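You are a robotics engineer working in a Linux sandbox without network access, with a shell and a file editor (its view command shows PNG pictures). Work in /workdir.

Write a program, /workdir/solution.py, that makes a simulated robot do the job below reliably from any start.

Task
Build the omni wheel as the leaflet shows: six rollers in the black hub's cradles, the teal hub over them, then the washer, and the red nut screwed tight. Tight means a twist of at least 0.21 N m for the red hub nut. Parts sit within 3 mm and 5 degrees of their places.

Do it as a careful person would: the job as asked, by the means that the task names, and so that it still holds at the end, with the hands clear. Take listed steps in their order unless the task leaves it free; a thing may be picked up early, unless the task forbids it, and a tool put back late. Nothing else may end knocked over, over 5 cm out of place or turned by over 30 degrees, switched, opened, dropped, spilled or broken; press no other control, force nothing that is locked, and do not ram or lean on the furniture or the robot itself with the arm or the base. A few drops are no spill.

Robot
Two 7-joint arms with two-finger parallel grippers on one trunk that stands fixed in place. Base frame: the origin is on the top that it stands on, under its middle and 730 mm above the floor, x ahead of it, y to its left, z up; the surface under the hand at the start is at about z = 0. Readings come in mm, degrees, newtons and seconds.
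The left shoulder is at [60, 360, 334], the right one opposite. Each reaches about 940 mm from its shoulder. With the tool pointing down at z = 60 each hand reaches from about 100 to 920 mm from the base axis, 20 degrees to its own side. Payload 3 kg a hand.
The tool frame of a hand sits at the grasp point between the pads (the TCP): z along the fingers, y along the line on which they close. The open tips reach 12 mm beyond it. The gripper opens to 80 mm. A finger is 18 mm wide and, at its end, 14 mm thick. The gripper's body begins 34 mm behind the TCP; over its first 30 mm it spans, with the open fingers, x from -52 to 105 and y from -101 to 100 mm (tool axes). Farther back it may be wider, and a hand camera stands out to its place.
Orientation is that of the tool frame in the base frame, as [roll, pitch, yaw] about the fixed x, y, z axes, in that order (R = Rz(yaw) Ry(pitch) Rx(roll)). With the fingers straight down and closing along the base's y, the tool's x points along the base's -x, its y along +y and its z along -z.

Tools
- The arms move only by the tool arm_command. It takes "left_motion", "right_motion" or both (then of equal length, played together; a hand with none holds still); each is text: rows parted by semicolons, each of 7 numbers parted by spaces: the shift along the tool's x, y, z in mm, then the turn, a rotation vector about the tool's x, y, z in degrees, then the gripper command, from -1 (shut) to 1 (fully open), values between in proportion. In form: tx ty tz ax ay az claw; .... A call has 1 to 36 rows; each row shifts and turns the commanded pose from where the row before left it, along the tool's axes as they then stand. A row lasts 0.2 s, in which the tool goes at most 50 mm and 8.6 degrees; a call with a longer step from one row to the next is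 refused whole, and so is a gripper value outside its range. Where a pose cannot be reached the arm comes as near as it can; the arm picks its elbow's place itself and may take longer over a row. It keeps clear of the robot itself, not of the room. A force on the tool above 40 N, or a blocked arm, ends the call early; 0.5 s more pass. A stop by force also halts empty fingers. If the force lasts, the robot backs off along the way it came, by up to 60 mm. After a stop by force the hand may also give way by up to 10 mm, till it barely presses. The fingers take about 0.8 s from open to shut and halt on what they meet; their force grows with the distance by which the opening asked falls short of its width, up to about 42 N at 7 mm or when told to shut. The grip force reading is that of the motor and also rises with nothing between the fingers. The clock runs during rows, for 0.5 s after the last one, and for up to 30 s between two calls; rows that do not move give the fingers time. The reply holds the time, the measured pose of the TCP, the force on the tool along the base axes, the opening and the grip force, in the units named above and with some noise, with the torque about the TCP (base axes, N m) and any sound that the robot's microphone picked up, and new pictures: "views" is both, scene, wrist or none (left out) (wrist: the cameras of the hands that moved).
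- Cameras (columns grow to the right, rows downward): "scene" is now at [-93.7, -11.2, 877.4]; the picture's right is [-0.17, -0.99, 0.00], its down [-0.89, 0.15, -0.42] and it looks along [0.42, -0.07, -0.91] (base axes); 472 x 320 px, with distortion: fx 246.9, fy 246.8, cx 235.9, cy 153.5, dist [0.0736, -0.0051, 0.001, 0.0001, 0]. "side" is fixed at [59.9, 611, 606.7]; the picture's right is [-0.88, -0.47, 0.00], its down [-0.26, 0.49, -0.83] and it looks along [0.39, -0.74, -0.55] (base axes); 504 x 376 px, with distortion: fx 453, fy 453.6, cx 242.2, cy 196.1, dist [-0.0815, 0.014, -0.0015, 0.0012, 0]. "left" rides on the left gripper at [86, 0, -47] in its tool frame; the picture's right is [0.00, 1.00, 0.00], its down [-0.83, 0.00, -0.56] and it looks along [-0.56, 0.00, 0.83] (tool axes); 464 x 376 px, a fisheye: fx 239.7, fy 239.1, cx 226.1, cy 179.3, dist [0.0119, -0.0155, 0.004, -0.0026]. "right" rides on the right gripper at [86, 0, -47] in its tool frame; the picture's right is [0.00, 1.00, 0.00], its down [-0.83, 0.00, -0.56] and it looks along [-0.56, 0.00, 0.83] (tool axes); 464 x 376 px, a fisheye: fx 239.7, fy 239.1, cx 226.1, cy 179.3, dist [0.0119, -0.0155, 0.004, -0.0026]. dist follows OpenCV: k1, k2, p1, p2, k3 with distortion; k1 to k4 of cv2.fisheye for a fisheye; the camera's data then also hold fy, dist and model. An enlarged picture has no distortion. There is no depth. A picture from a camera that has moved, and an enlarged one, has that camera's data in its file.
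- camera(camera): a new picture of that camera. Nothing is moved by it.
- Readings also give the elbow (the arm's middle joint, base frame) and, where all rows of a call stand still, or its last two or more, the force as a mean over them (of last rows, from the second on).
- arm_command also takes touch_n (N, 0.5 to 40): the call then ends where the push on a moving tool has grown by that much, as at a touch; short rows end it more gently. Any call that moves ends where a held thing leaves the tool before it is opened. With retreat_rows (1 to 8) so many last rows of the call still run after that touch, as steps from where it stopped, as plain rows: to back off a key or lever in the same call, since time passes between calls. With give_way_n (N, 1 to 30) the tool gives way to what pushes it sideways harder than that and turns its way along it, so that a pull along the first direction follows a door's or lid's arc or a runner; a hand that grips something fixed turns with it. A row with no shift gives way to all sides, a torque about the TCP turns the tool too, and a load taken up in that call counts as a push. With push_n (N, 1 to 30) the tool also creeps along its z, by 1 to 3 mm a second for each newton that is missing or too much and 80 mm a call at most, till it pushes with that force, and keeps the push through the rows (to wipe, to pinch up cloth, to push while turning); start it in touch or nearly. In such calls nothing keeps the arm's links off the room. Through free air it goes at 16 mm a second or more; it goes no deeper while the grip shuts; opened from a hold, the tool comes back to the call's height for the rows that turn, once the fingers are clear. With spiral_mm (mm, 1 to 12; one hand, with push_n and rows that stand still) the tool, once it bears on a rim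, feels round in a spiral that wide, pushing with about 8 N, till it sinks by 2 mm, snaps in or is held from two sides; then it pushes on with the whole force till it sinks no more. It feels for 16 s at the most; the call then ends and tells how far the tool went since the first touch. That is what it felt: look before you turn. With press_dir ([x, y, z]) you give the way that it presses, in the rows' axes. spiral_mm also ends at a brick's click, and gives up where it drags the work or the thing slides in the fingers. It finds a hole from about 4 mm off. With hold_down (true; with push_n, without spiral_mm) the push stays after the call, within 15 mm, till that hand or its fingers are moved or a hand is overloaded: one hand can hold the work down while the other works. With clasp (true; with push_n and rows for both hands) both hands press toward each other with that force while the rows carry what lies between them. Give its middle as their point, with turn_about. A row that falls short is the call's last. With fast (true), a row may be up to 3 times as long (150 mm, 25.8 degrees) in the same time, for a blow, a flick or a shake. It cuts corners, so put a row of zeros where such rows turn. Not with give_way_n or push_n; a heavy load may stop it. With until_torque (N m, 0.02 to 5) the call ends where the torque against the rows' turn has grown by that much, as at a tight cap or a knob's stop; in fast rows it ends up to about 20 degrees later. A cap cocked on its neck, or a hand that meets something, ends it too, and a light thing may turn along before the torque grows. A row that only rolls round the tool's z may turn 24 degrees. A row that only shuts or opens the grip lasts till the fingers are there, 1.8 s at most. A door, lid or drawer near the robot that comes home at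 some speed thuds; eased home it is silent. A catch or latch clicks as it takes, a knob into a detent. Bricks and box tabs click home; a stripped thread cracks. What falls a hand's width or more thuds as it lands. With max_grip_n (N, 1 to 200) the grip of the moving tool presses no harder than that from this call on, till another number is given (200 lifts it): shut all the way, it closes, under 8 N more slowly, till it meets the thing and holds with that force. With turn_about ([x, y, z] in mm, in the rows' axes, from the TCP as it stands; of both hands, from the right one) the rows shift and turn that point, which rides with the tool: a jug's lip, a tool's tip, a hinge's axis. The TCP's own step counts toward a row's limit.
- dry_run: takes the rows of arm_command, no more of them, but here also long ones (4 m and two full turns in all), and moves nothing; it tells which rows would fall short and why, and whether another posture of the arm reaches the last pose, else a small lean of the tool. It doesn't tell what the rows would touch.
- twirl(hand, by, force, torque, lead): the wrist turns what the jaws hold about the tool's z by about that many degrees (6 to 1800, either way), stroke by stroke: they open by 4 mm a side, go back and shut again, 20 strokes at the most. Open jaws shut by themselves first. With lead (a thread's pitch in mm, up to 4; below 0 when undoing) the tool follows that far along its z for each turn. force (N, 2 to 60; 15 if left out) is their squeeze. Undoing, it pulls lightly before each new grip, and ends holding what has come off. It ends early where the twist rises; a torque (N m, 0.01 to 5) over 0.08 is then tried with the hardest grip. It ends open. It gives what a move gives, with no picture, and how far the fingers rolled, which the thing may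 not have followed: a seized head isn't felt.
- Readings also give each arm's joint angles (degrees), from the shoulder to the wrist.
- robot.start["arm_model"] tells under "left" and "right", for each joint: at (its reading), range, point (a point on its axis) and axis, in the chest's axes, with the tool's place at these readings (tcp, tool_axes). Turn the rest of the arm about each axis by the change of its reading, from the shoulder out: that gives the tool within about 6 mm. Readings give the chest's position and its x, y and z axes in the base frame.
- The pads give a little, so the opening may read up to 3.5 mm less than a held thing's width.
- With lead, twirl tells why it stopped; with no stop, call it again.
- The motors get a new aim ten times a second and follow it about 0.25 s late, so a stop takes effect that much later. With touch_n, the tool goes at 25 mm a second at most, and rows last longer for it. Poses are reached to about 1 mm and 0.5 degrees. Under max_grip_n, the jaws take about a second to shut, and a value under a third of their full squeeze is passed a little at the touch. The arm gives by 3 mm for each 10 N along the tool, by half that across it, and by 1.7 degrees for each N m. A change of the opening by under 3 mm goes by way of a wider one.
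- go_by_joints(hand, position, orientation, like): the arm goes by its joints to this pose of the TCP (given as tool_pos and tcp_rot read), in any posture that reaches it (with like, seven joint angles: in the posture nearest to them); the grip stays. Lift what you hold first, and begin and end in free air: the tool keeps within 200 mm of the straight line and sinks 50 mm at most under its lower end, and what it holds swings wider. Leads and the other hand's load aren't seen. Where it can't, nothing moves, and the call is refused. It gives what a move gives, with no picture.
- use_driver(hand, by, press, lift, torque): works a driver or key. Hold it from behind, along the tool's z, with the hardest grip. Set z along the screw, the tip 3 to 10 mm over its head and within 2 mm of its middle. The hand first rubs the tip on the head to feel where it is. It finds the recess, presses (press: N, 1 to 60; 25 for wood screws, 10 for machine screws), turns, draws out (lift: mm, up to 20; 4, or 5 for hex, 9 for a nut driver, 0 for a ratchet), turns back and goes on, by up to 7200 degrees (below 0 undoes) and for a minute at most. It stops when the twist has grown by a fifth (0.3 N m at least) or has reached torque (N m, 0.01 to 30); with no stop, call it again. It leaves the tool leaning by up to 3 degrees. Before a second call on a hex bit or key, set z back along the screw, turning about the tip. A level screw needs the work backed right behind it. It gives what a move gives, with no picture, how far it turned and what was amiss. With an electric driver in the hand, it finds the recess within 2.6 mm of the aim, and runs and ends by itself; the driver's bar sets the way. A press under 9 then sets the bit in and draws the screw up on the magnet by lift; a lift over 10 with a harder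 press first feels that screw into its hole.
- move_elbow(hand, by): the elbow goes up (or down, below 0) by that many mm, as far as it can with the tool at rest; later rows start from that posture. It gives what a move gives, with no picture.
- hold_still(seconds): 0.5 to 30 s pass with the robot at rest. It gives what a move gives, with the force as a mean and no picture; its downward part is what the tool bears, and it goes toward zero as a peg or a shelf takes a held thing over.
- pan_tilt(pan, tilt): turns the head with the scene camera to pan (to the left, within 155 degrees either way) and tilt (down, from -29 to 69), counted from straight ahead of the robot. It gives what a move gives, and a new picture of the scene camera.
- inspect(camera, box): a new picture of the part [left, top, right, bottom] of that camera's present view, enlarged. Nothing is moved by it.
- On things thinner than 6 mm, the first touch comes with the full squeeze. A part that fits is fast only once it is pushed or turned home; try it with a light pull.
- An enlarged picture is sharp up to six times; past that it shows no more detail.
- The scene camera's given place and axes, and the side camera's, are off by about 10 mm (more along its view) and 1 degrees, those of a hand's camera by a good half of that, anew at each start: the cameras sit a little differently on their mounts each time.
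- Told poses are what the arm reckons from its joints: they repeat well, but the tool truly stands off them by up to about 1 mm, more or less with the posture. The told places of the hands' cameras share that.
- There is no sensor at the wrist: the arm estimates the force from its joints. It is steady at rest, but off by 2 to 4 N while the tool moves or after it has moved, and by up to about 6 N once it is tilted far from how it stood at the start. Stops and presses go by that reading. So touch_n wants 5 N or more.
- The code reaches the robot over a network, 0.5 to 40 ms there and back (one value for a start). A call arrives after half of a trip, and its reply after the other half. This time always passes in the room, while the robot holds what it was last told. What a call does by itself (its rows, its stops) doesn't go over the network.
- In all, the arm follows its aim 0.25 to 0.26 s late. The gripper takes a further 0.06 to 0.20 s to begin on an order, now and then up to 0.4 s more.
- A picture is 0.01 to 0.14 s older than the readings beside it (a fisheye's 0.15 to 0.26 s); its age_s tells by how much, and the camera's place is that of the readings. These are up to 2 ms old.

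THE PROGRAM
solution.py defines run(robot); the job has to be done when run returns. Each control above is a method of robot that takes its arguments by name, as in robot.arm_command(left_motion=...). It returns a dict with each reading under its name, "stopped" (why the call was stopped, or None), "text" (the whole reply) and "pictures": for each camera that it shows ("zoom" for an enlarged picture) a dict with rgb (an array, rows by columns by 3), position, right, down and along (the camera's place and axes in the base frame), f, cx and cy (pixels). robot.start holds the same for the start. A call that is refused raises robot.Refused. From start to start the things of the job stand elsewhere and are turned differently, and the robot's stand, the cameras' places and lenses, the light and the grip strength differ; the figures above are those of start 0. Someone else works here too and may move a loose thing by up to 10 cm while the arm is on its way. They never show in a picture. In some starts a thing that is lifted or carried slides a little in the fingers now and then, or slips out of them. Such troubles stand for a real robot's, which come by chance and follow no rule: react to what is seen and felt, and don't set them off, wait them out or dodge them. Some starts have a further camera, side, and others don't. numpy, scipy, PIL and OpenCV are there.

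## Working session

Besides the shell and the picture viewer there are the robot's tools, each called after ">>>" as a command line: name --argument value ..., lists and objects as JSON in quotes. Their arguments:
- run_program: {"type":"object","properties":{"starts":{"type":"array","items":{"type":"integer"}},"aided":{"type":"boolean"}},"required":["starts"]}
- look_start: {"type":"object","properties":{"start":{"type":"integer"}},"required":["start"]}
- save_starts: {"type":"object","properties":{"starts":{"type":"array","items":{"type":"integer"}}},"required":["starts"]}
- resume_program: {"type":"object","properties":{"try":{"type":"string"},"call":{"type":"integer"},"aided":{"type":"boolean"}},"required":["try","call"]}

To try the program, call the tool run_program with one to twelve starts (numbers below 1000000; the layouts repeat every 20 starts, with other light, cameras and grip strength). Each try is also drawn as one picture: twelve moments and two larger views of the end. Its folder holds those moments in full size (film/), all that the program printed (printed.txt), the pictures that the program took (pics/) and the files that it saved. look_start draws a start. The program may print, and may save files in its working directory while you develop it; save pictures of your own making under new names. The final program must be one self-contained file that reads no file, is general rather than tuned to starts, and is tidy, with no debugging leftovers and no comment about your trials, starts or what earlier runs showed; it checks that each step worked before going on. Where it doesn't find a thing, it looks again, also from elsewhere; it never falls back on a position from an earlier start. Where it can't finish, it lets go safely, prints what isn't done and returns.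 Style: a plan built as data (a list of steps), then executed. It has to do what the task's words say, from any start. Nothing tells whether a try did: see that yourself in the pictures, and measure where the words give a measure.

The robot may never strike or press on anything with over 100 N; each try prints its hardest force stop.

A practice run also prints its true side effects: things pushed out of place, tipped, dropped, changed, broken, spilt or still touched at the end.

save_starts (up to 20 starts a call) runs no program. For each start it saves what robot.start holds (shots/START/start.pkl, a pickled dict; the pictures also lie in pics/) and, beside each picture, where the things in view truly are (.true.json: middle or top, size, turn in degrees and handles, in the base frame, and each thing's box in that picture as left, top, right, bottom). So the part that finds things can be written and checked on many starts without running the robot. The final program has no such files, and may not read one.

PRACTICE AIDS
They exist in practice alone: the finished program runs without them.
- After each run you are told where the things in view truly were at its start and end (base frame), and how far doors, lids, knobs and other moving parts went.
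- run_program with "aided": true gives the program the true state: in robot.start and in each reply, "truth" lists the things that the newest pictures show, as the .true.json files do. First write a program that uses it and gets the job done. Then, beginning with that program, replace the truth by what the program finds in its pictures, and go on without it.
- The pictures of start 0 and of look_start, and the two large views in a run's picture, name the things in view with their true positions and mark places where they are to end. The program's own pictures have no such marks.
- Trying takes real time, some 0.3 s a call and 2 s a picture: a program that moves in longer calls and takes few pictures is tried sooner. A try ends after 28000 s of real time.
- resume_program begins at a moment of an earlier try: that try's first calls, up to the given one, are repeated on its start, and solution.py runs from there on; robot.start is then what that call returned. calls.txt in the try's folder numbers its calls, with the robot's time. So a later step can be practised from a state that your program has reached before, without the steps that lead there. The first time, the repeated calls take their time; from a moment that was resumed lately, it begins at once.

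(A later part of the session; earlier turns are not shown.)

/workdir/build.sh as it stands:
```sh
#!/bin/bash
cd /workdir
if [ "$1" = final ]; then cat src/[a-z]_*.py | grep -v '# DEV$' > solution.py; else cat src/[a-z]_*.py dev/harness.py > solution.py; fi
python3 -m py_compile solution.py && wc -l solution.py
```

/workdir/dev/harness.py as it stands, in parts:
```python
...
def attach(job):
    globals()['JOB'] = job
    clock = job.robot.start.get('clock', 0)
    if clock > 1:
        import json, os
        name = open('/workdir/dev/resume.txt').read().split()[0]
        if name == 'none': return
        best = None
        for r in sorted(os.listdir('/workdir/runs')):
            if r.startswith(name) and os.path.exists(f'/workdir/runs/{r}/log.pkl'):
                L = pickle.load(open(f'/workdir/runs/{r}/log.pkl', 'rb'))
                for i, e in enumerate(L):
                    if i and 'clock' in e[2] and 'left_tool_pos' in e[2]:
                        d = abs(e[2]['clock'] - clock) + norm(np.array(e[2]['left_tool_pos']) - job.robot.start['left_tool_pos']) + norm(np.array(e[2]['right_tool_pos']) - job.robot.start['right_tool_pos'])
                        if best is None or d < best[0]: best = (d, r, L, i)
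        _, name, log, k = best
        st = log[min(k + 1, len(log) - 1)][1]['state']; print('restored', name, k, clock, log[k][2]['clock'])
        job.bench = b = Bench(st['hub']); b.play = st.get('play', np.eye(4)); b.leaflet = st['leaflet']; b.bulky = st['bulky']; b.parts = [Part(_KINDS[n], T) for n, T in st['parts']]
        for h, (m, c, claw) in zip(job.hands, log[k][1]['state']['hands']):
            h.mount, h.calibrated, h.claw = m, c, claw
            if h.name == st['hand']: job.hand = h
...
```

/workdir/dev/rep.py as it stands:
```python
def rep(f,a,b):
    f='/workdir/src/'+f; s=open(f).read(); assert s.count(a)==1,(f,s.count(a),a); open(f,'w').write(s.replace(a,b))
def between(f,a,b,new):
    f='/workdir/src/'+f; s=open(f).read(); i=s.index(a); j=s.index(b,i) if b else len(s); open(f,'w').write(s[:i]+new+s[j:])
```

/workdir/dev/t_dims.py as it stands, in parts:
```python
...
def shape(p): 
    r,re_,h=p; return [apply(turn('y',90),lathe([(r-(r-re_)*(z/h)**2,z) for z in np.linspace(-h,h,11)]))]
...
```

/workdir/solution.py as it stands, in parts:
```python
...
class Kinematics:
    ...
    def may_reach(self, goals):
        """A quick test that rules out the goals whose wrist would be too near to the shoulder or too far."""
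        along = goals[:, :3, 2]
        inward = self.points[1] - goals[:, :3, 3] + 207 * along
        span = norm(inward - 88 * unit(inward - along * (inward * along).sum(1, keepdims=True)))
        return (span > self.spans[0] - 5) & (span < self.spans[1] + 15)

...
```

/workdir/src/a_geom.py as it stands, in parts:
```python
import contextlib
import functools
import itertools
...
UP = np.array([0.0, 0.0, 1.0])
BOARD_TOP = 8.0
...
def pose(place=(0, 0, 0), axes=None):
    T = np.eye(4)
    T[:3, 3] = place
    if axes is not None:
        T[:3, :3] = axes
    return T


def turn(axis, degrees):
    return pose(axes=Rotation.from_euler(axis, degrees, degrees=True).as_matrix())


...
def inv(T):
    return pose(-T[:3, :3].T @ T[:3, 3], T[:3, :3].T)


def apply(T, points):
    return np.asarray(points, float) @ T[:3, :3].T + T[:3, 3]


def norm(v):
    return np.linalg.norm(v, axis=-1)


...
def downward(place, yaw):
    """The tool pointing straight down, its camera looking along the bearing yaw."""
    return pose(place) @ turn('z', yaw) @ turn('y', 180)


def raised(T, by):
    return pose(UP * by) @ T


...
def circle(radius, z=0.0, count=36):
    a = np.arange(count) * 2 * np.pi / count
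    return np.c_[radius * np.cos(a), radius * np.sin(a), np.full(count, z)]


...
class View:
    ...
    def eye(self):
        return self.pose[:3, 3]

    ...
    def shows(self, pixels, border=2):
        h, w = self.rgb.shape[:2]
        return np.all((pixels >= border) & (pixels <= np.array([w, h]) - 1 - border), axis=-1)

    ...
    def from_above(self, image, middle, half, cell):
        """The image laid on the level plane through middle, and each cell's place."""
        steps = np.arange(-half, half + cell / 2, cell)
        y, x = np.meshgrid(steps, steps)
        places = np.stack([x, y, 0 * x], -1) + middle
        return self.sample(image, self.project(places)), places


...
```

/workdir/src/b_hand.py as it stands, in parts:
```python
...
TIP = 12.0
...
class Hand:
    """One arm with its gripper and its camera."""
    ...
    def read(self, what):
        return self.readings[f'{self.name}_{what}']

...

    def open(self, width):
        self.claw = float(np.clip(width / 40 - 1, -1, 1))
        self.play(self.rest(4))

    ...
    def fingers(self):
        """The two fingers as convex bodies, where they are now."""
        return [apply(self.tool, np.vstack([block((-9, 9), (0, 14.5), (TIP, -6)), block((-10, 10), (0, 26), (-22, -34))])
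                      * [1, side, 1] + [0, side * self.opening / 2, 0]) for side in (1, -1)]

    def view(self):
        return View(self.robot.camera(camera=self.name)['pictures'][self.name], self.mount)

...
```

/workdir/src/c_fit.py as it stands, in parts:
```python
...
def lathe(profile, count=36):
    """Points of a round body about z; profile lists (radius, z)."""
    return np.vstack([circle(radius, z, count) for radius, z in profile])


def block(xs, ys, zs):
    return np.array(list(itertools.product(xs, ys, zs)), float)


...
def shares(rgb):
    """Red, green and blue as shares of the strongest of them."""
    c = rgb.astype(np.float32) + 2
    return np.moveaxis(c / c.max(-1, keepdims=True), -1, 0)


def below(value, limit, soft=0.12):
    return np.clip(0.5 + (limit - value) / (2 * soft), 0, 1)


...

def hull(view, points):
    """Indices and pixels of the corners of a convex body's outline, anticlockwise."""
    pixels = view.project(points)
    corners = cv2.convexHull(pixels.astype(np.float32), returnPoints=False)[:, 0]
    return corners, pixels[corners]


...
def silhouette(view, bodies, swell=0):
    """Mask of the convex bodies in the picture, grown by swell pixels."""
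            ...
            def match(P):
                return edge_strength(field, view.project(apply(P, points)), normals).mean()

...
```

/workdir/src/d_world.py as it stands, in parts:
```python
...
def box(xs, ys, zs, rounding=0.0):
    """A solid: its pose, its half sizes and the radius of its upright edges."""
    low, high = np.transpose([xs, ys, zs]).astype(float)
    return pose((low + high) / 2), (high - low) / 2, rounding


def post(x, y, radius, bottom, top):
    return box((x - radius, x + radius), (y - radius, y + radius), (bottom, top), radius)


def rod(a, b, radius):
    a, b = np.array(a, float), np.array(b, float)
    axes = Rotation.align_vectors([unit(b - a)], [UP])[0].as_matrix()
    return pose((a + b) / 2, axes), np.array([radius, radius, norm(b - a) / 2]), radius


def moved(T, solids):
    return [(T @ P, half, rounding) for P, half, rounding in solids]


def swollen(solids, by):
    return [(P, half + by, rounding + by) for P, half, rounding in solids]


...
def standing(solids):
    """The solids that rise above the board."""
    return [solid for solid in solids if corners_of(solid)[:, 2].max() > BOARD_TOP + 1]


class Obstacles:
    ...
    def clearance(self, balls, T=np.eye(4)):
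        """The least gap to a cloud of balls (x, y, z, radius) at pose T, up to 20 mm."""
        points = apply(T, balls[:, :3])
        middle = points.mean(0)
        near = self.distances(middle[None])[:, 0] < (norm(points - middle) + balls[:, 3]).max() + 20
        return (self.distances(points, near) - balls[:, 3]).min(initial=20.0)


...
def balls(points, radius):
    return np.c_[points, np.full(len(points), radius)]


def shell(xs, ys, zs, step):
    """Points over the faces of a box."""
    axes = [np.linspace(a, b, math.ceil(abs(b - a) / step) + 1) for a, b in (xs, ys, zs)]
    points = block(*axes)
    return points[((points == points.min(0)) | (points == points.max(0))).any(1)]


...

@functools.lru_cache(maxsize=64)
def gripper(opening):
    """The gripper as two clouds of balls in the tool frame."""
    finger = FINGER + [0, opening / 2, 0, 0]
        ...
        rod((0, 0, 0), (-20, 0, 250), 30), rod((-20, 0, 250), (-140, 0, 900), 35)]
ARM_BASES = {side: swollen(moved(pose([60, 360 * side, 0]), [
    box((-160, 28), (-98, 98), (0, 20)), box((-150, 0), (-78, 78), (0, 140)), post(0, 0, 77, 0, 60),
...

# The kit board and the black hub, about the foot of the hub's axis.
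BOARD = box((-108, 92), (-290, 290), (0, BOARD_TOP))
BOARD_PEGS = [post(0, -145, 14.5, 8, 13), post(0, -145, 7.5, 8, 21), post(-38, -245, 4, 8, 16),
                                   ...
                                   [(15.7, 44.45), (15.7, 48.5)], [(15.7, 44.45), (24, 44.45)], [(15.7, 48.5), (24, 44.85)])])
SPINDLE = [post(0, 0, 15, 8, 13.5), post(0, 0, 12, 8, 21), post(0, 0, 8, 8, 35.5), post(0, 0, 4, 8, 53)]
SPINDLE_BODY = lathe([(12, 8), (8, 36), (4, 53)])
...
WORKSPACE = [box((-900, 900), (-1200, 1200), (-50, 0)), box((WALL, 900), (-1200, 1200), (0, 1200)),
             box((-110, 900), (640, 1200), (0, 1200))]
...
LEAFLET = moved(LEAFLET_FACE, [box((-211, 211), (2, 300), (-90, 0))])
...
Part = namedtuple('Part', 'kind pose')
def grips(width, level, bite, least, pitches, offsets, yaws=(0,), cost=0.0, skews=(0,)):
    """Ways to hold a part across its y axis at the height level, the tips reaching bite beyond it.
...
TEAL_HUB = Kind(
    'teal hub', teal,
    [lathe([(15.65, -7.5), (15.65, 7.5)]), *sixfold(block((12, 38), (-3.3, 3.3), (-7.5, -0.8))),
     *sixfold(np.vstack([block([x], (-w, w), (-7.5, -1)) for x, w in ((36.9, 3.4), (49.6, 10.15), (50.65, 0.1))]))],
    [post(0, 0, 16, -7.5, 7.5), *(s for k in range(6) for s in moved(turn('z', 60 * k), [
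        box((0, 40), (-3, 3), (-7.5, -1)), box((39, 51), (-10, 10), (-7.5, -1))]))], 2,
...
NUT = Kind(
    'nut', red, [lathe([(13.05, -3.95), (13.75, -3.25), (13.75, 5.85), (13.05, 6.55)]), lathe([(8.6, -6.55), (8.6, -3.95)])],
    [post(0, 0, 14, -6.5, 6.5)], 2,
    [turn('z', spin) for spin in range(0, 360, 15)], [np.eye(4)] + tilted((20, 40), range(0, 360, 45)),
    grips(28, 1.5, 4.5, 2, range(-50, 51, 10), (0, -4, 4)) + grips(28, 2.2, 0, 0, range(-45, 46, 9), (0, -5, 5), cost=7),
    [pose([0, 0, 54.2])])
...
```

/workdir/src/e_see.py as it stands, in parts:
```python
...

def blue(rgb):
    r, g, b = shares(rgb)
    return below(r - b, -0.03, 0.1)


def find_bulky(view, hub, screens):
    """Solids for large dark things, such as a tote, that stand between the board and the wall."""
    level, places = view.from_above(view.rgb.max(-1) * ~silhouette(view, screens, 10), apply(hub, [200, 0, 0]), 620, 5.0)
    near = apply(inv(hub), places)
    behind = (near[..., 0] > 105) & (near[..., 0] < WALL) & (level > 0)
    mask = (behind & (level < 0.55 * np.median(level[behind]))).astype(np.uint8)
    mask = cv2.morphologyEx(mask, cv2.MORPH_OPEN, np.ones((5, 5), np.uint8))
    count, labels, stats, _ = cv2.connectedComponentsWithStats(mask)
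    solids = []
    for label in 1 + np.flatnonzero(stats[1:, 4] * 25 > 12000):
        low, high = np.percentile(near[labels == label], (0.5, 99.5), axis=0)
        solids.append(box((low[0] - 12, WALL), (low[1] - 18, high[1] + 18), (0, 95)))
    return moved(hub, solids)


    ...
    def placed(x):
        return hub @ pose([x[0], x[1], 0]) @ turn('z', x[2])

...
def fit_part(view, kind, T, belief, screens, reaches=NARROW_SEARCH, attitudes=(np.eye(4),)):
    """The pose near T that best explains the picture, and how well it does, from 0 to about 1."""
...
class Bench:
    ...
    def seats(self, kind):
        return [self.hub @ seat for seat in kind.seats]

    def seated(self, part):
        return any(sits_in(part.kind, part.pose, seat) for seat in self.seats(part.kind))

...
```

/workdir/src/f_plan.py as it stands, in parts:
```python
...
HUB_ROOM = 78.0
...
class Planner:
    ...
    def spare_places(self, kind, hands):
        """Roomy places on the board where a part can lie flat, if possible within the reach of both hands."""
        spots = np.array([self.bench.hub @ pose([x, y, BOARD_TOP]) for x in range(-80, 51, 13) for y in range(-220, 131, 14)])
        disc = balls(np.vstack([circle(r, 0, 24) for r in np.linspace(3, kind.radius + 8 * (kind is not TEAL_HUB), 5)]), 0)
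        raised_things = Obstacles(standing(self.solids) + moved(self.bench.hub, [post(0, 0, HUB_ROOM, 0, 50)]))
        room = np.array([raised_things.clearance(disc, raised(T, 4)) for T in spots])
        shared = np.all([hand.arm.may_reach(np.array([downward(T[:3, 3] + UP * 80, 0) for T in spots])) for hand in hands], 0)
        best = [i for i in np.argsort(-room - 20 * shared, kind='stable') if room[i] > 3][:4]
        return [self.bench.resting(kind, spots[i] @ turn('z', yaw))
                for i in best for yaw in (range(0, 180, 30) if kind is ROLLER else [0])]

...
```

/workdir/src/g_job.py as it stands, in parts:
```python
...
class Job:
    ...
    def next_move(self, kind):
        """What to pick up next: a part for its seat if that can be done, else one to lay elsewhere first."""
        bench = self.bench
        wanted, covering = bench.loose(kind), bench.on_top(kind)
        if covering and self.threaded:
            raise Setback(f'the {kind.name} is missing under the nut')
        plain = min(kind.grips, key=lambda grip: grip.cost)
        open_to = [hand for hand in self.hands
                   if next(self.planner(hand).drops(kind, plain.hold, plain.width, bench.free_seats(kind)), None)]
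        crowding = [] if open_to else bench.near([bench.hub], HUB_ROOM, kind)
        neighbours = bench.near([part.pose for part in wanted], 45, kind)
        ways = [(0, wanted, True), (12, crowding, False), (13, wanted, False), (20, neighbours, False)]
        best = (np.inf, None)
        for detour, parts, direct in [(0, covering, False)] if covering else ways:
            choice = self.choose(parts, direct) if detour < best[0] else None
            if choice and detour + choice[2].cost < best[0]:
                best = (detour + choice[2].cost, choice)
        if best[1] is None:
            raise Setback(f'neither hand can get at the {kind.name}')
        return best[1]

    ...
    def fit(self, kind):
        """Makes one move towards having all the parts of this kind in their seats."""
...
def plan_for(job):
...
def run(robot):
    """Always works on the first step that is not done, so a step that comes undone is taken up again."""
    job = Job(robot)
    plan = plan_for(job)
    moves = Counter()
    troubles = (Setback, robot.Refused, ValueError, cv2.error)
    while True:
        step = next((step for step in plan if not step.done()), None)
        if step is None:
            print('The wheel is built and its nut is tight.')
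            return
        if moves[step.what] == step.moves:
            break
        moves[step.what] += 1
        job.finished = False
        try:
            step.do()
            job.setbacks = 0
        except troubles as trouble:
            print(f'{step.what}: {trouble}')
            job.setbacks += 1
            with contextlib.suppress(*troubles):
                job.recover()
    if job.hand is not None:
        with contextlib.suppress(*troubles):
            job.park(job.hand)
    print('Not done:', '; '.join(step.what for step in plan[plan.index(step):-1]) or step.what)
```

```bash
cd /workdir && for f in src/*.py; do awk -v f=$f 'length>120 && !/# DEV$/{print f":"FNR": "$0}' $f; done; sed -n '/^def orange/,/^def hull/p' src/c_fit.py | head -5; head -3 src/b_arm.py src/b_hand.py src/c_fit.py
```

```text
src/a_geom.py:233:     """From a hand camera's views of the ring: how it truly sits, the ring's middle, and by how many degrees they disagree."""
src/b_hand.py:141:         return [apply(self.tool, np.vstack([block((-9, 9), (0, 14.5), (TIP, -6)), block((-10, 10), (0, 26), (-22, -34))])
src/c_fit.py:30:     return np.minimum.reduce([below(g, 0.66), below(-g, -0.24, 0.06), below(b, 0.4), below(-rgb[..., 0].astype(float), -25, 10)])
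src/c_fit.py:91:     mix = np.einsum('nka,na->nk', window - outside[:, None], inside - outside) / (norm(inside - outside)[:, None] ** 2 + 1)
src/c_fit.py:237:             found = minimize(lambda x: (belief(placed(x)) ** 2).sum() / 200 - match(placed(x)), np.zeros(5), method='Nelder-Mead',
src/d_world.py:78: PALM = np.vstack([balls(shell((-20, 20), (-101, 101), (-34, -34), 10), 4), balls(shell((-26, 26), (-101, 101), (-55, -115), 30), 6),
src/d_world.py:79:                   balls(shell((-52, -31), (-28, 28), (-44, -82), 14), 5), balls(shell((72, 106), (-12, 12), (-49, -83), 17), 5),
src/d_world.py:106:     post(0, 0, 68, 60, 200), post(0, 0, 80, 200, 300), rod((0, -125, 334), (0, 125, 334), 70)]), 25) for side in (1, -1)}
src/d_world.py:112:               *(box((x - 3, x + 3), (y - 6.2, y + 6.2), (8, 23)) for x in (-52, -16, 25, 61) for y in (118, 171.4, 225))]
src/d_world.py:115: JAW_EDGES = np.array([apply(turn('z', 60 * k), np.c_[edge, [21.6, 21.6]] * [side, 1, 1]) for k in range(6) for side in (1, -1)
src/d_world.py:116:                       for edge in ([(15.7, 35.2), (15.7, 39.6)], [(15.7, 39.6), (22.5, 39.6)], [(15.7, 35.2), (20, 35.2)],
src/d_world.py:117:                                    [(15.7, 44.45), (15.7, 48.5)], [(15.7, 44.45), (24, 44.45)], [(15.7, 48.5), (24, 44.85)])])
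src/d_world.py:159:         self.name, self.colour, self.pieces, self.solids, self.axis, self.sure = name, colour, pieces, solids, axis, sure
src/d_world.py:196: WASHER_RIMS = [(13.56, 1.5, (-1, 1)), (14, 1.12, (0, 1)), (14, -1.12, (0.2, 1)), (5.19, 1.5, (-1, 1)), (4.35, 0.75, (-1, 0))]
src/d_world.py:198:     'nut', red, [lathe([(13.05, -3.95), (13.75, -3.25), (13.75, 5.85), (13.05, 6.55)]), lathe([(8.6, -6.55), (8.6, -3.95)])],
src/d_world.py:201:     grips(28, 1.5, 4.5, 2, range(-50, 51, 10), (0, -4, 4)) + grips(28, 2.2, 0, 0, range(-45, 46, 9), (0, -5, 5), cost=7),
src/e_see.py:16:     level, places = view.from_above(view.rgb.max(-1) * ~silhouette(view, screens, 10), apply(hub, [200, 0, 0]), 620, 5.0)
src/e_see.py:131:         self.parts = [Part(part.kind, hub @ inv(self.hub) @ part.pose) if self.seated(part) else part for part in self.parts]
src/e_see.py:168:         return moved(self.hub, WORKSPACE) + self.bulky + (moved(self.leaflet, LEAFLET) if self.leaflet is not None else [])
src/e_see.py:246:         likeliest = np.argmax([np.full(wide.rgb.shape[:2], 0.5), *(kind.colour(wide.rgb).round() for kind in coloured)], 0)
src/e_see.py:264:         """Yields poses at which the washer may be: on its post, on the hub, then wherever the ground shows such a disc."""
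src/f_plan.py:136:         spots = np.array([self.bench.hub @ pose([x, y, BOARD_TOP]) for x in range(-80, 51, 13) for y in range(-220, 131, 14)])
src/f_plan.py:137:         disc = balls(np.vstack([circle(r, 0, 24) for r in np.linspace(3, kind.radius + 8 * (kind is not TEAL_HUB), 5)]), 0)
src/f_plan.py:140:         shared = np.all([hand.arm.may_reach(np.array([downward(T[:3, 3] + UP * 80, 0) for T in spots])) for hand in hands], 0)
src/g_job.py:194:                 T, share = max((T, share), fit_part(view, kind, found, belief, hand.fingers(), (1, 0.6)), key=lambda fit: fit[1])
def orange(rgb):
    r, g, b = shares(rgb)
    return np.minimum.reduce([below(g, 0.66), below(-g, -0.24, 0.06), below(b, 0.4), below(-rgb[..., 0].astype(float), -25, 10)])


==> src/b_arm.py <==


# ---------------------------------------------------------------- arm kinematics

==> src/b_hand.py <==


# ---------------------------------------------------------------- the hands

==> src/c_fit.py <==


# ---------------------------------------------------------------- fitting shapes to pictures
```

```bash
cd /workdir && cp -r src /tmp/src_before_tidy && cp solution.py /tmp/before_tidy.py && cat > /tmp/e.py <<'E'
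import sys,re; sys.path.insert(0,'/workdir/dev')
from rep import *
rep('a_geom.py','import contextlib\n','''"""Builds the omni wheel: six rollers into the black hub, the teal hub, the washer, and the red nut screwed tight.

The steps are listed in plan_for. Each hand's camera is calibrated on the white ring round the black hub. The parts
are found by fitting their shapes to enlarged pictures: on the table, in the fingers, and again in their seats.
Lengths are in mm, angles in degrees and forces in N; a pose is a 4 x 4 matrix, in the base frame unless said.
"""
import contextlib
''')
rep('a_geom.py','''    """From a hand camera's views of the ring: how it truly sits, the ring's middle, and by how many degrees they disagree."""
''','''    """From a hand camera's views of the ring: how it truly sits, the ring's middle, and the views' discord."""
''')
between('b_hand.py','        return [apply(self.tool, np.vstack([block((-9, 9)','    def view(self)','''        finger = np.vstack([block((-9, 9), (0, 14.5), (TIP, -6)), block((-10, 10), (0, 26), (-22, -34))])
        return [apply(self.tool, (finger + [0, self.opening / 2, 0]) * [1, side, 1]) for side in (1, -1)]

''')
between('c_fit.py','def orange(rgb)','def hull(','''def above(value, limit, soft=0.12):
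    return np.clip(0.5 + (value - limit) / (2 * soft), 0, 1)


def orange(rgb):
    _, g, b = shares(rgb)
    return np.minimum.reduce([below(g, 0.66), above(g, 0.24, 0.06), below(b, 0.4), above(rgb[..., 0], 25.0, 10)])


def red(rgb):
    _, g, b = shares(rgb)
    return np.minimum.reduce([below(g - b, 0.16, 0.06), below(g, 0.55), above(rgb[..., 0], 22.0, 10)])


def teal(rgb):
    r, g, _ = shares(rgb)
    return np.minimum.reduce([below(r, 0.45, 0.08), above(g, 0.85), above(rgb[..., 1], 25.0, 10)])


def blue(rgb):
    r, _, b = shares(rgb)
    return above(b - r, 0.03, 0.1)


''')
between('e_see.py','def blue(rgb)','def find_bulky','')
rep('c_fit.py','''    mix = np.einsum('nka,na->nk', window - outside[:, None], inside - outside) / (norm(inside - outside)[:, None] ** 2 + 1)
''','''    contrast = inside - outside
    mix = np.einsum('nka,na->nk', window - outside[:, None], contrast) / (norm(contrast)[:, None] ** 2 + 1)
''')
rep('c_fit.py','''            found = minimize(lambda x: (belief(placed(x)) ** 2).sum() / 200 - match(placed(x)), np.zeros(5), method='Nelder-Mead',
                             options={'initial_simplex': size * 0.3 * np.eye(6, 5, -1), 'xatol': 0.02, 'fatol': 1e-3})
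''','''            options = {'initial_simplex': size * 0.3 * np.eye(6, 5, -1), 'xatol': 0.02, 'fatol': 1e-3}
            found = minimize(lambda x: (belief(placed(x)) ** 2).sum() / 200 - match(placed(x)), np.zeros(5),
                             method='Nelder-Mead', options=options)
''')
between('d_world.py','PALM = ','\n\n@functools','''PALM = np.vstack([balls(shell((-20, 20), (-101, 101), (-34, -34), 10), 4),
                  balls(shell((-26, 26), (-101, 101), (-55, -115), 30), 6),
                  balls(shell((-52, -31), (-28, 28), (-44, -82), 14), 5),
                  balls(shell((72, 106), (-12, 12), (-49, -83), 17), 5),
                  balls(lathe([(50, -105), (60, -135), (50, -165)], 10), 15)])
''')
between('d_world.py','ARM_BASES = ','\n# The kit board','''ARM_BASE = [box((-160, 28), (-98, 98), (0, 20)), box((-150, 0), (-78, 78), (0, 140)), post(0, 0, 77, 0, 60),
            post(0, 0, 68, 60, 200), post(0, 0, 80, 200, 300), rod((0, -125, 334), (0, 125, 334), 70)]
ARM_BASES = {side: swollen(moved(pose([60, 360 * side, 0]), ARM_BASE), 25) for side in (1, -1)}
''')
rep('d_world.py','''              *(box((x - 3, x + 3), (y - 6.2, y + 6.2), (8, 23)) for x in (-52, -16, 25, 61) for y in (118, 171.4, 225))]
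''','''              *(box((x - 3, x + 3), (y - 6.2, y + 6.2), (8, 23))
                for x in (-52, -16, 25, 61) for y in (118, 171.4, 225))]
''')
between('d_world.py','JAW_EDGES = ','SPINDLE = ','''JAW = [[(15.7, 35.2), (15.7, 39.6)], [(15.7, 39.6), (22.5, 39.6)], [(15.7, 35.2), (20, 35.2)],
       [(15.7, 44.45), (15.7, 48.5)], [(15.7, 44.45), (24, 44.45)], [(15.7, 48.5), (24, 44.85)]]
JAW_EDGES = np.array([apply(turn('z', 60 * k), np.c_[edge, [21.6, 21.6]] * [side, 1, 1])
                      for k in range(6) for side in (1, -1) for edge in JAW])
''')
rep('d_world.py','''        self.name, self.colour, self.pieces, self.solids, self.axis, self.sure = name, colour, pieces, solids, axis, sure
        self.turns, self.attitudes, self.grips, self.seats, self.pins = np.array(turns), attitudes, grips, seats, pins
''','''        self.name, self.colour, self.sure = name, colour, sure
        self.pieces, self.solids, self.pins = pieces, solids, pins
        self.axis, self.turns, self.attitudes = axis, np.array(turns), attitudes
        self.grips, self.seats = grips, seats
''')
rep('d_world.py','''WASHER_RIMS = [(13.56, 1.5, (-1, 1)), (14, 1.12, (0, 1)), (14, -1.12, (0.2, 1)), (5.19, 1.5, (-1, 1)), (4.35, 0.75, (-1, 0))]
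''','''WASHER_RIMS = [(13.56, 1.5, (-1, 1)), (14, 1.12, (0, 1)), (14, -1.12, (0.2, 1)),
               (5.19, 1.5, (-1, 1)), (4.35, 0.75, (-1, 0))]
''')
rep('d_world.py','''    'nut', red, [lathe([(13.05, -3.95), (13.75, -3.25), (13.75, 5.85), (13.05, 6.55)]), lathe([(8.6, -6.55), (8.6, -3.95)])],
''','''    'nut', red,
    [lathe([(13.05, -3.95), (13.75, -3.25), (13.75, 5.85), (13.05, 6.55)]), lathe([(8.6, -6.55), (8.6, -3.95)])],
''')
rep('d_world.py','''(0, -4, 4)) + grips(28, 2.2, 0, 0,''','''(0, -4, 4))
    + grips(28, 2.2, 0, 0,''')
rep('e_see.py','''    level, places = view.from_above(view.rgb.max(-1) * ~silhouette(view, screens, 10), apply(hub, [200, 0, 0]), 620, 5.0)
''','''    brightness = view.rgb.max(-1) * ~silhouette(view, screens, 10)
    level, places = view.from_above(brightness, apply(hub, [200, 0, 0]), 620, 5.0)
''')
rep('e_see.py','    count, labels, stats, _ = cv2.connectedComponentsWithStats(mask)\n    solids','    _, labels, stats, _ = cv2.connectedComponentsWithStats(mask)\n    solids')
rep('e_see.py','''        self.parts = [Part(part.kind, hub @ inv(self.hub) @ part.pose) if self.seated(part) else part for part in self.parts]
''','''        change = hub @ inv(self.hub)
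        self.parts = [Part(part.kind, change @ part.pose) if self.seated(part) else part for part in self.parts]
''')
rep('e_see.py','''        return moved(self.hub, WORKSPACE) + self.bulky + (moved(self.leaflet, LEAFLET) if self.leaflet is not None else [])
''','''        leaflet = [] if self.leaflet is None else moved(self.leaflet, LEAFLET)
        return moved(self.hub, WORKSPACE) + self.bulky + leaflet
''')
rep('e_see.py','''        likeliest = np.argmax([np.full(wide.rgb.shape[:2], 0.5), *(kind.colour(wide.rgb).round() for kind in coloured)], 0)
''','''        nothing = np.full(wide.rgb.shape[:2], 0.5)
        likeliest = np.argmax([nothing, *(kind.colour(wide.rgb).round() for kind in coloured)], 0)
''')
rep('e_see.py','Yields poses at which the washer may be: on its post, on the hub, then wherever the ground shows such a disc.','Yields poses at which the washer may be: on its post, on the hub, then wherever such a disc shows.')
between('f_plan.py','        spots = np.array([self.bench.hub @ pose([x, y, BOARD_TOP])','        best = [i for i','''        hub, size = self.bench.hub, kind.radius + 8 * (kind is not TEAL_HUB)
        spots = np.array([hub @ pose([x, y, BOARD_TOP]) for x in range(-80, 51, 13) for y in range(-220, 131, 14)])
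        disc = balls(np.vstack([circle(r, 0, 24) for r in np.linspace(3, size, 5)]), 0)
        raised_things = Obstacles(standing(self.solids) + moved(hub, [post(0, 0, HUB_ROOM, 0, 50)]))
        room = np.array([raised_things.clearance(disc, raised(T, 4)) for T in spots])
        overhead = np.array([downward(T[:3, 3] + UP * 80, 0) for T in spots])
        shared = np.all([hand.arm.may_reach(overhead) for hand in hands], 0)
''')
rep('g_job.py','''                T, share = max((T, share), fit_part(view, kind, found, belief, hand.fingers(), (1, 0.6)), key=lambda fit: fit[1])
''','''                rival = fit_part(view, kind, found, belief, hand.fingers(), (1, 0.6))
                T, share = max((T, share), rival, key=lambda fit: fit[1])
''')
rep('g_job.py','open_to = [','able = [')
rep('g_job.py','''able = [hand for hand in self.hands
                   if next''','''able = [hand for hand in self.hands
                if next''')
rep('g_job.py','[] if open_to else','[] if able else')
for f in ('src/b_hand.py','src/g_job.py','dev/harness.py'):
    s=open(f).read(); s=re.sub(r'(hand|self)\.open\(',r'\1.open_to(',s).replace('def open(self','def open_to(self'); open(f,'w').write(s)
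E
python3 /tmp/e.py && ./build.sh final && awk 'length>120{print FILENAME": "FNR": "length}' solution.py; cat > /tmp/eq.py <<'E'
import types,pickle,numpy as np,sys
def load(f):
    S=types.ModuleType('S'); exec(compile(open(f).read(),f,'exec'),S.__dict__); return S
A,B=load('/tmp/before_tidy.py'),load('/workdir/solution.py')
W=pickle.load(open('/tmp/wides.pkl','rb'))
for r,name,p,mount,hub,leaf in W[::9]:
    for img in (p['rgb'],p['rgb'].astype(np.float32)):
        print([float(np.abs(getattr(A,c)(img)-getattr(B,c)(img)).max().round(5)) for c in ('orange','red','teal','blue')],end=' ')
    print()
for n in ('PALM','JAW_EDGES','FINGER'): print(n,np.abs(getattr(A,n)-getattr(B,n)).max())
print([max(np.abs(x-y).max() for s,t in zip(A.ARM_BASES[k],B.ARM_BASES[k]) for x,y in zip(map(np.array,s),map(np.array,t))) for k in (1,-1)])
class H: tool=A.pose([1,2,3])@A.turn('x',30); opening=37
print([np.abs(a-b).max() for a,b in zip(A.Hand.fingers(H),B.Hand.fingers(H))], len(A.NUT.grips),len(B.NUT.grips))
E
python3 /tmp/eq.py; python3 dev/t_plan.py 5 2>&1 | tail -3
```

```text
1958 solution.py
[0.0, 0.0, 0.0, 0.0] [0.0, 0.0, 0.0, 0.0] 
[0.0, 0.0, 0.0, 0.0] [0.0, 0.0, 0.0, 0.0] 
[0.0, 0.0, 0.0, 0.0] [0.0, 0.0, 0.0, 0.0] 
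[0.0, 0.0, 0.0, 0.0] [0.0, 0.0, 0.0, 0.0] 
[0.0, 0.0, 0.0, 0.0] [0.0, 0.0, 0.0, 0.0] 
[0.0, 0.0, 0.0, 0.0] [0.0, 0.0, 0.0, 0.0] 
[0.0, 0.0, 0.0, 0.0] [0.0, 0.0, 0.0, 0.0] 
[0.0, 0.0, 0.0, 0.0] [0.0, 0.0, 0.0, 0.0] 
PALM 0.0
JAW_EDGES 0.0
FINGER 0.0
[np.float64(0.0), np.float64(0.0)]
[np.float64(0.0), np.float64(0.0)] 66 66
5 12s l:ro c0 L0/8 | l:ro c2 L4/8 | r:ro c2 L8/8 | r:ro c0 L4/8 | r:ro c1 L0/8 | l:ro c4 L17/21 | l:te c0 L4/0 | l:wa c0 L0/0 | l:nu c1 L0/0
```

```bash
cd /workdir && python3 - <<'E'
import sys; sys.path.insert(0,'/workdir/dev')
from rep import *
rep('g_job.py','troubles = (Setback, robot.Refused, ValueError, cv2.error)','troubles = (Setback, robot.Refused, *FIT_ERRORS)')
rep('c_fit.py','''fitting shapes to pictures

''','''fitting shapes to pictures

# What a fit raises when a picture gives it nothing to work on.
FIT_ERRORS = (ValueError, IndexError, cv2.error)


''')
E
./build.sh final && cp solution.py /workdir/dev/final_v1.py && md5sum solution.py
```

```text
1962 solution.py
e5a99c4d5f0e445e201f0d94b58f55fe  solution.py
```

>>> run_program --starts '[2000,2003,2005,2009,2014,2018]'

```text
start 2000: the program ran to its end; ended at 968 s after 549 calls; force stops 0; side effects: none; picture: runs/049_start2000/film.png
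truly, at the start (base frame, mm): orange roller middle [452.0, -11.0, 10.0], turned 75.0 degrees; orange roller middle [234.0, 137.0, 18.0], turned -9.0 degrees; orange roller middle [325.0, 146.0, 18.0], turned -109.0 degrees; orange roller middle [340.0, -165.0, 18.0], turned -143.0 degrees; orange roller middle [446.0, 65.0, 10.0], turned -102.0 degrees; orange roller middle [248.0, 185.0, 18.0], turned -130.0 degrees; teal upper hub middle [238.0, -215.0, 16.0], turned -8.0 degrees; steel hub washer middle [368.0, -315.0, 19.0], turned -90.0 degrees; red hub nut middle [426.0, -98.0, 12.0], turned -119.0 degrees; leaflet middle [586.0, -72.0, 133.0], turned -92.0 degrees; orange club t-shirt middle [586.0, -500.0, 39.0], its own corners (two of the hem, then the upper outer ends) [[667.0, -505.0, 6.0], [591.0, -523.0, 5.0], [570.0, -402.0, 5.0], [647.0, -573.0, 7.0]], the middle of its top edge [494.0, -447.0, 6.0], 17% lying open; gray shirt tote middle [595.0, -490.0, 43.0], turned 90.0 degrees
truly, at the end (base frame, mm): orange roller middle [293.0, -51.0, 19.0], turned 59.0 degrees; orange roller middle [365.0, -52.0, 19.0], turned 119.0 degrees; orange roller middle [364.0, -93.0, 19.0], turned -121.0 degrees; orange roller middle [328.0, -114.0, 19.0], turned 179.0 degrees; orange roller middle [292.0, -93.0, 19.0], turned -61.0 degrees; orange roller middle [330.0, -30.0, 19.0], turned 179.0 degrees; teal upper hub middle [328.0, -72.0, 29.0], turned 29.0 degrees; steel hub washer middle [329.0, -73.0, 38.0], turned -91.0 degrees; red hub nut middle [328.0, -72.0, 46.0], turned -94.0 degrees
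six rollers in the cradles: the right hand did not arrive (stopped in row 14 (right hand): the held thing left the tool; the commanded pose is now the measured one)
six rollers in the cradles: the fingers met something on the way to the roller
six rollers in the cradles: the fingers met something on the way to the roller
six rollers in the cradles: the fingers did not close on the roller
six rollers in the cradles: the fingers did not close on the roller
six rollers in the cradles: the roller is not where it was
The wheel is built and its nut is tight.

start 2003: the program ran to its end; ended at 666 s after 427 calls; force stops 0; side effects: none; picture: runs/049_start2003/film.png
truly, at the start (base frame, mm): orange roller middle [368.0, 87.0, 18.0], turned 123.0 degrees; orange roller middle [403.0, -48.0, 10.0], turned -179.0 degrees; orange roller middle [147.0, 138.0, 10.0], turned 166.0 degrees; orange roller middle [400.0, -146.0, 10.0], turned 32.0 degrees; orange roller middle [282.0, 50.0, 18.0], turned -68.0 degrees; orange roller middle [185.0, 38.0, 18.0], turned 164.0 degrees; teal upper hub middle [214.0, -217.0, 18.0], turned -160.0 degrees; steel hub washer middle [318.0, -315.0, 19.0], turned -90.0 degrees; red hub nut middle [138.0, -111.0, 7.0], turned 104.0 degrees; leaflet middle [561.0, -83.0, 133.0], turned -88.0 degrees; orange club t-shirt middle [536.0, -500.0, 39.0], its own corners (two of the hem, then the upper outer ends) [[617.0, -504.0, 6.0], [541.0, -523.0, 5.0], [520.0, -401.0, 5.0], [597.0, -573.0, 7.0]], the middle of its top edge [444.0, -447.0, 6.0], 17% lying open; gray shirt tote middle [545.0, -490.0, 43.0], turned 90.0 degrees; black lower hub middle [278.0, -70.0, 31.0], turned -90.0 degrees; omni wheel kit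 board middle [270.0, -70.0, 12.0], turned -90.0 degrees
truly, at the end (base frame, mm): orange roller middle [313.0, -92.0, 19.0], turned 59.0 degrees; orange roller middle [277.0, -112.0, 19.0], turned 179.0 degrees; orange roller middle [278.0, -29.0, 19.0], turned 180.0 degrees; orange roller middle [242.0, -91.0, 19.0], turned 119.0 degrees; orange roller middle [242.0, -50.0, 19.0], turned -121.0 degrees; orange roller middle [314.0, -50.0, 19.0], turned 119.0 degrees; teal upper hub middle [277.0, -71.0, 29.0], turned -151.0 degrees; steel hub washer middle [277.0, -71.0, 38.0], turned -92.0 degrees; red hub nut middle [278.0, -70.0, 46.0], turned 23.0 degrees
The wheel is built and its nut is tight.

start 2005: the program ran to its end; ended at 1871 s after 1086 calls; force stops 0; side effects: none; picture: runs/049_start2005/film.png
truly, at the start (base frame, mm): orange roller middle [413.0, 10.0, 18.0], turned 173.0 degrees; orange roller middle [197.0, 138.0, 10.0], turned 146.0 degrees; orange roller middle [431.0, 79.0, 13.0], turned 176.0 degrees; orange roller middle [256.0, 372.0, 10.0], turned -134.0 degrees; orange roller middle [244.0, 213.0, 18.0], turned 56.0 degrees; orange roller middle [238.0, 83.0, 18.0], turned -171.0 degrees; teal upper hub middle [272.0, -133.0, 19.0], turned 91.0 degrees; steel hub washer middle [368.0, -215.0, 19.0], turned -90.0 degrees; red hub nut middle [451.0, -164.0, 7.0], turned 116.0 degrees; leaflet middle [590.0, 33.0, 133.0], turned -92.0 degrees; orange club t-shirt middle [586.0, -400.0, 39.0], its own corners (two of the hem, then the upper outer ends) [[667.0, -404.0, 6.0], [591.0, -422.0, 5.0], [570.0, -301.0, 5.0], [647.0, -473.0, 7.0]], the middle of its top edge [494.0, -347.0, 6.0], 17%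 lying open; gray shirt tote middle [595.0, -390.0, 43.0], turned 90.0 degrees; black lower hub middle [328.0, 30.0, 31.0], turned -90.0 degrees; omni wheel kit board middle [320.0, 30.0, 12.0], turned -90.0 degrees
truly, at the end (base frame, mm): orange roller middle [326.0, -13.0, 19.0], turned 178.0 degrees; orange roller middle [329.0, 71.0, 19.0], turned 178.0 degrees; orange roller middle [363.0, 7.0, 19.0], turned 58.0 degrees; orange roller middle [290.0, 9.0, 19.0], turned -61.0 degrees; orange roller middle [291.0, 51.0, 19.0], turned 58.0 degrees; orange roller middle [364.0, 49.0, 19.0], turned 118.0 degrees; teal upper hub middle [327.0, 29.0, 29.0], turned 88.0 degrees; steel hub washer middle [327.0, 29.0, 38.0], turned -92.0 degrees; red hub nut middle [327.0, 29.0, 46.0], turned -45.0 degrees
nut screwed tight: the nut does not resist a twist of 0.21 N m
nut screwed tight: the nut does not resist a twist of 0.21 N m
nut screwed tight: the nut does not resist a twist of 0.21 N m
nut screwed tight: the nut does not resist a twist of 0.21 N m
Not done: nut screwed tight

start 2009: the program ran to its end; ended at 730 s after 435 calls; force stops 0; side effects: none; picture: runs/049_start2009/film.png
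truly, at the start (base frame, mm): orange roller middle [134.0, 79.0, 18.0], turned -128.0 degrees; orange roller middle [123.0, 253.0, 18.0], turned -45.0 degrees; orange roller middle [195.0, 204.0, 18.0], turned -139.0 degrees; orange roller middle [307.0, 395.0, 10.0], turned -166.0 degrees; orange roller middle [131.0, 180.0, 18.0], turned -31.0 degrees; orange roller middle [331.0, 316.0, 10.0], turned -102.0 degrees; teal upper hub middle [292.0, -56.0, 18.0], turned 104.0 degrees; steel hub washer middle [268.0, -165.0, 19.0], turned -90.0 degrees; red hub nut middle [180.0, -200.0, 15.0], turned -158.0 degrees; leaflet middle [497.0, 49.0, 133.0], turned -89.0 degrees; black lower hub middle [228.0, 80.0, 31.0], turned -90.0 degrees; orange club t-shirt middle [486.0, -350.0, 39.0], its own corners (two of the hem, then the upper outer ends) [[567.0, -355.0, 6.0], [491.0, -373.0, 5.0], [470.0, -252.0, 5.0], [547.0, -423.0, 7.0]], the middle of its top edge [394.0, -297.0, 6.0], 17% lying open; gray shirt tote middle [495.0, -340.0, 43.0], turned 90.0 degrees; omni wheel kit board middle [220.0, 80.0, 12.0], turned -90.0 degrees
truly, at the end (base frame, mm): orange roller middle [192.0, 101.0, 19.0], turned -121.0 degrees; orange roller middle [192.0, 60.0, 19.0], turned 119.0 degrees; orange roller middle [264.0, 59.0, 19.0], turned -121.0 degrees; orange roller middle [228.0, 38.0, 19.0], turned 179.0 degrees; orange roller middle [229.0, 122.0, 19.0], turned -1.0 degrees; orange roller middle [264.0, 101.0, 19.0], turned -60.0 degrees; teal upper hub middle [228.0, 80.0, 29.0], turned 150.0 degrees; steel hub washer middle [228.0, 80.0, 38.0], turned -92.0 degrees; red hub nut middle [228.0, 80.0, 46.0], turned 4.0 degrees
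six rollers in the cradles: the fingers did not close on the roller
The wheel is built and its nut is tight.

start 2014: the program ran to its end; ended at 657 s after 402 calls; force stops 0; side effects: none; picture: runs/049_start2014/film.png
truly, at the start (base frame, mm): orange roller middle [297.0, 184.0, 18.0], turned -27.0 degrees; orange roller middle [433.0, 243.0, 10.0], turned 110.0 degrees; orange roller middle [468.0, 329.0, 10.0], turned 79.0 degrees; orange roller middle [203.0, 258.0, 10.0], turned -47.0 degrees; orange roller middle [451.0, 192.0, 10.0], turned -135.0 degrees; orange roller middle [443.0, 27.0, 10.0], turned 79.0 degrees; teal upper hub middle [280.0, -43.0, 19.0], turned -90.0 degrees; steel hub washer middle [368.0, -165.0, 19.0], turned -90.0 degrees; red hub nut middle [241.0, 82.0, 15.0], turned -178.0 degrees; leaflet middle [619.0, 104.0, 133.0], turned -91.0 degrees; orange club t-shirt middle [586.0, -350.0, 39.0], its own corners (two of the hem, then the upper outer ends) [[667.0, -355.0, 6.0], [591.0, -373.0, 5.0], [570.0, -252.0, 5.0], [647.0, -423.0, 7.0]], the middle of its top edge [494.0, -297.0, 6.0], 17% lying open; gray shirt tote middle [595.0, -340.0, 43.0], turned 90.0 degrees; black lower hub middle [328.0, 80.0, 31.0], turned -90.0 degrees
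truly, at the end (base frame, mm): orange roller middle [327.0, 38.0, 19.0], turned -1.0 degrees; orange roller middle [292.0, 102.0, 19.0], turned 58.0 degrees; orange roller middle [364.0, 101.0, 19.0], turned 119.0 degrees; orange roller middle [291.0, 60.0, 19.0], turned -61.0 degrees; orange roller middle [328.0, 121.0, 19.0], turned -1.0 degrees; orange roller middle [364.0, 59.0, 19.0], turned 60.0 degrees; teal upper hub middle [328.0, 80.0, 29.0], turned -91.0 degrees; steel hub washer middle [327.0, 80.0, 38.0], turned -93.0 degrees; red hub nut middle [328.0, 80.0, 46.0], turned 86.0 degrees
six rollers in the cradles: the roller is not where it was
The wheel is built and its nut is tight.

start 2018: the program ran to its end; ended at 726 s after 434 calls; force stops 0; side effects: none; picture: runs/049_start2018/film.png
truly, at the start (base frame, mm): orange roller middle [207.0, 238.0, 10.0], turned 109.0 degrees; orange roller middle [448.0, -5.0, 10.0], turned -109.0 degrees; orange roller middle [437.0, 233.0, 10.0], turned -119.0 degrees; orange roller middle [239.0, 108.0, 18.0], turned -68.0 degrees; orange roller middle [485.0, 299.0, 10.0], turned 86.0 degrees; orange roller middle [352.0, 301.0, 18.0], turned 18.0 degrees; teal upper hub middle [244.0, -297.0, 12.0], turned 124.0 degrees; steel hub washer middle [368.0, -215.0, 19.0], turned -90.0 degrees; red hub nut middle [210.0, 46.0, 9.0], turned 9.0 degrees; leaflet middle [584.0, 22.0, 133.0], turned -89.0 degrees; orange club t-shirt middle [586.0, -400.0, 39.0], its own corners (two of the hem, then the upper outer ends) [[667.0, -405.0, 6.0], [591.0, -423.0, 5.0], [570.0, -302.0, 5.0], [647.0, -473.0, 7.0]], the middle of its top edge [494.0, -347.0, 6.0], 17% lying open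; gray shirt tote middle [595.0, -390.0, 43.0], turned 90.0 degrees; black lower hub middle [328.0, 30.0, 31.0], turned -90.0 degrees
truly, at the end (base frame, mm): orange roller middle [329.0, 72.0, 19.0], turned 178.0 degrees; orange roller middle [364.0, 50.0, 19.0], turned -61.0 degrees; orange roller middle [292.0, 51.0, 19.0], turned -120.0 degrees; orange roller middle [292.0, 9.0, 19.0], turned -61.0 degrees; orange roller middle [328.0, -12.0, 19.0], turned 179.0 degrees; orange roller middle [364.0, 8.0, 19.0], turned 59.0 degrees; teal upper hub middle [328.0, 30.0, 29.0], turned 149.0 degrees; steel hub washer middle [328.0, 29.0, 38.0], turned -91.0 degrees; red hub nut middle [328.0, 30.0, 46.0], turned -100.0 degrees
six rollers in the cradles: the roller is not where it was
six rollers in the cradles: the roller is not where it was
The wheel is built and its nut is tight.
```

```bash
cd /workdir && ls runs/049_start2005 runs/049_start2005/film && grep -n -E 'inspect|camera|go_by' runs/049_start2005/calls.txt | awk -F: '{print $2}' | sed -n '85,130p' | tr '\n' ';'; cat /tmp/n2.py
```

```text
runs/049_start2005:
calls.txt
film
film.png
pics
printed.txt
solution.py

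runs/049_start2005/film:
00_0s.png
01_55s.png
02_112s.png
03_178s.png
04_284s.png
05_439s.png
06_677s.png
07_839s.png
08_1038s.png
09_1280s.png
10_1577s.png
11_1871s.png
221 316.6 s inspect;222 316.7 s camera;223 316.8 s inspect;227 323.2 s inspect;232 331.4 s inspect;235 334.5 s inspect;236 334.7 s inspect;241 345.8 s inspect;244 350.7 s go_by_joints;246 351.7 s inspect;247 351.8 s camera;248 351.8 s inspect;249 352.1 s inspect;253 359.0 s inspect;258 367.5 s inspect;261 371.6 s inspect;262 371.6 s inspect;267 380.3 s inspect;270 385.1 s go_by_joints;272 386.1 s inspect;273 386.1 s camera;274 386.2 s inspect;278 393.1 s inspect;283 401.1 s inspect;287 410.8 s inspect;288 410.9 s inspect;293 419.3 s inspect;297 422.1 s inspect;298 422.1 s inspect;417 661.6 s inspect;420 670.8 s go_by_joints;425 677.5 s inspect;426 677.5 s inspect;628 1052.0 s inspect;631 1058.5 s go_by_joints;636 1064.7 s inspect;637 1064.7 s inspect;851 1451.5 s inspect;854 1456.8 s go_by_joints;859 1462.8 s inspect;860 1462.8 s inspect;1082 1862.2 s inspect;1085 1870.0 s go_by_joints;import sys,pickle; 
log=pickle.load(open(f'/workdir/runs/{sys.argv[1]}/log.pkl','rb'))
prev=None;k=0
first=min(i for i,e in enumerate(log) if 'until_torque' in e[1])
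for i,(n,kw,o) in enumerate(log):
    if n!='arm_command' or i<first-1: continue
    h='left' if 'left_motion' in kw else 'right'
    rows=[r.split() for r in kw[h+'_motion'].split(';')]
    roll=sum(float(r[5]) for r in rows)
    if rows[0][6]=='-1.000' and roll>5:
        T={t['name']:t for t in o.get('truth',[])}
        print(i,'roll',round(roll),'until',kw.get('until_torque'),'STOP' if o['stopped'] else '    ','Tz',prev[h+'_wrist_torque'][2],'->',o[h+'_wrist_torque'][2],'dj7',round(o[h+'_joint angles'][6]-prev[h+'_joint angles'][6],1),'grip',prev[h+'_grasp_force'],o[h+'_grasp_force'],'nut',T.get('red hub nut',{}).get('yaw'),'hub',T.get('black lower hub',{}).get('yaw'))
    prev=o
```

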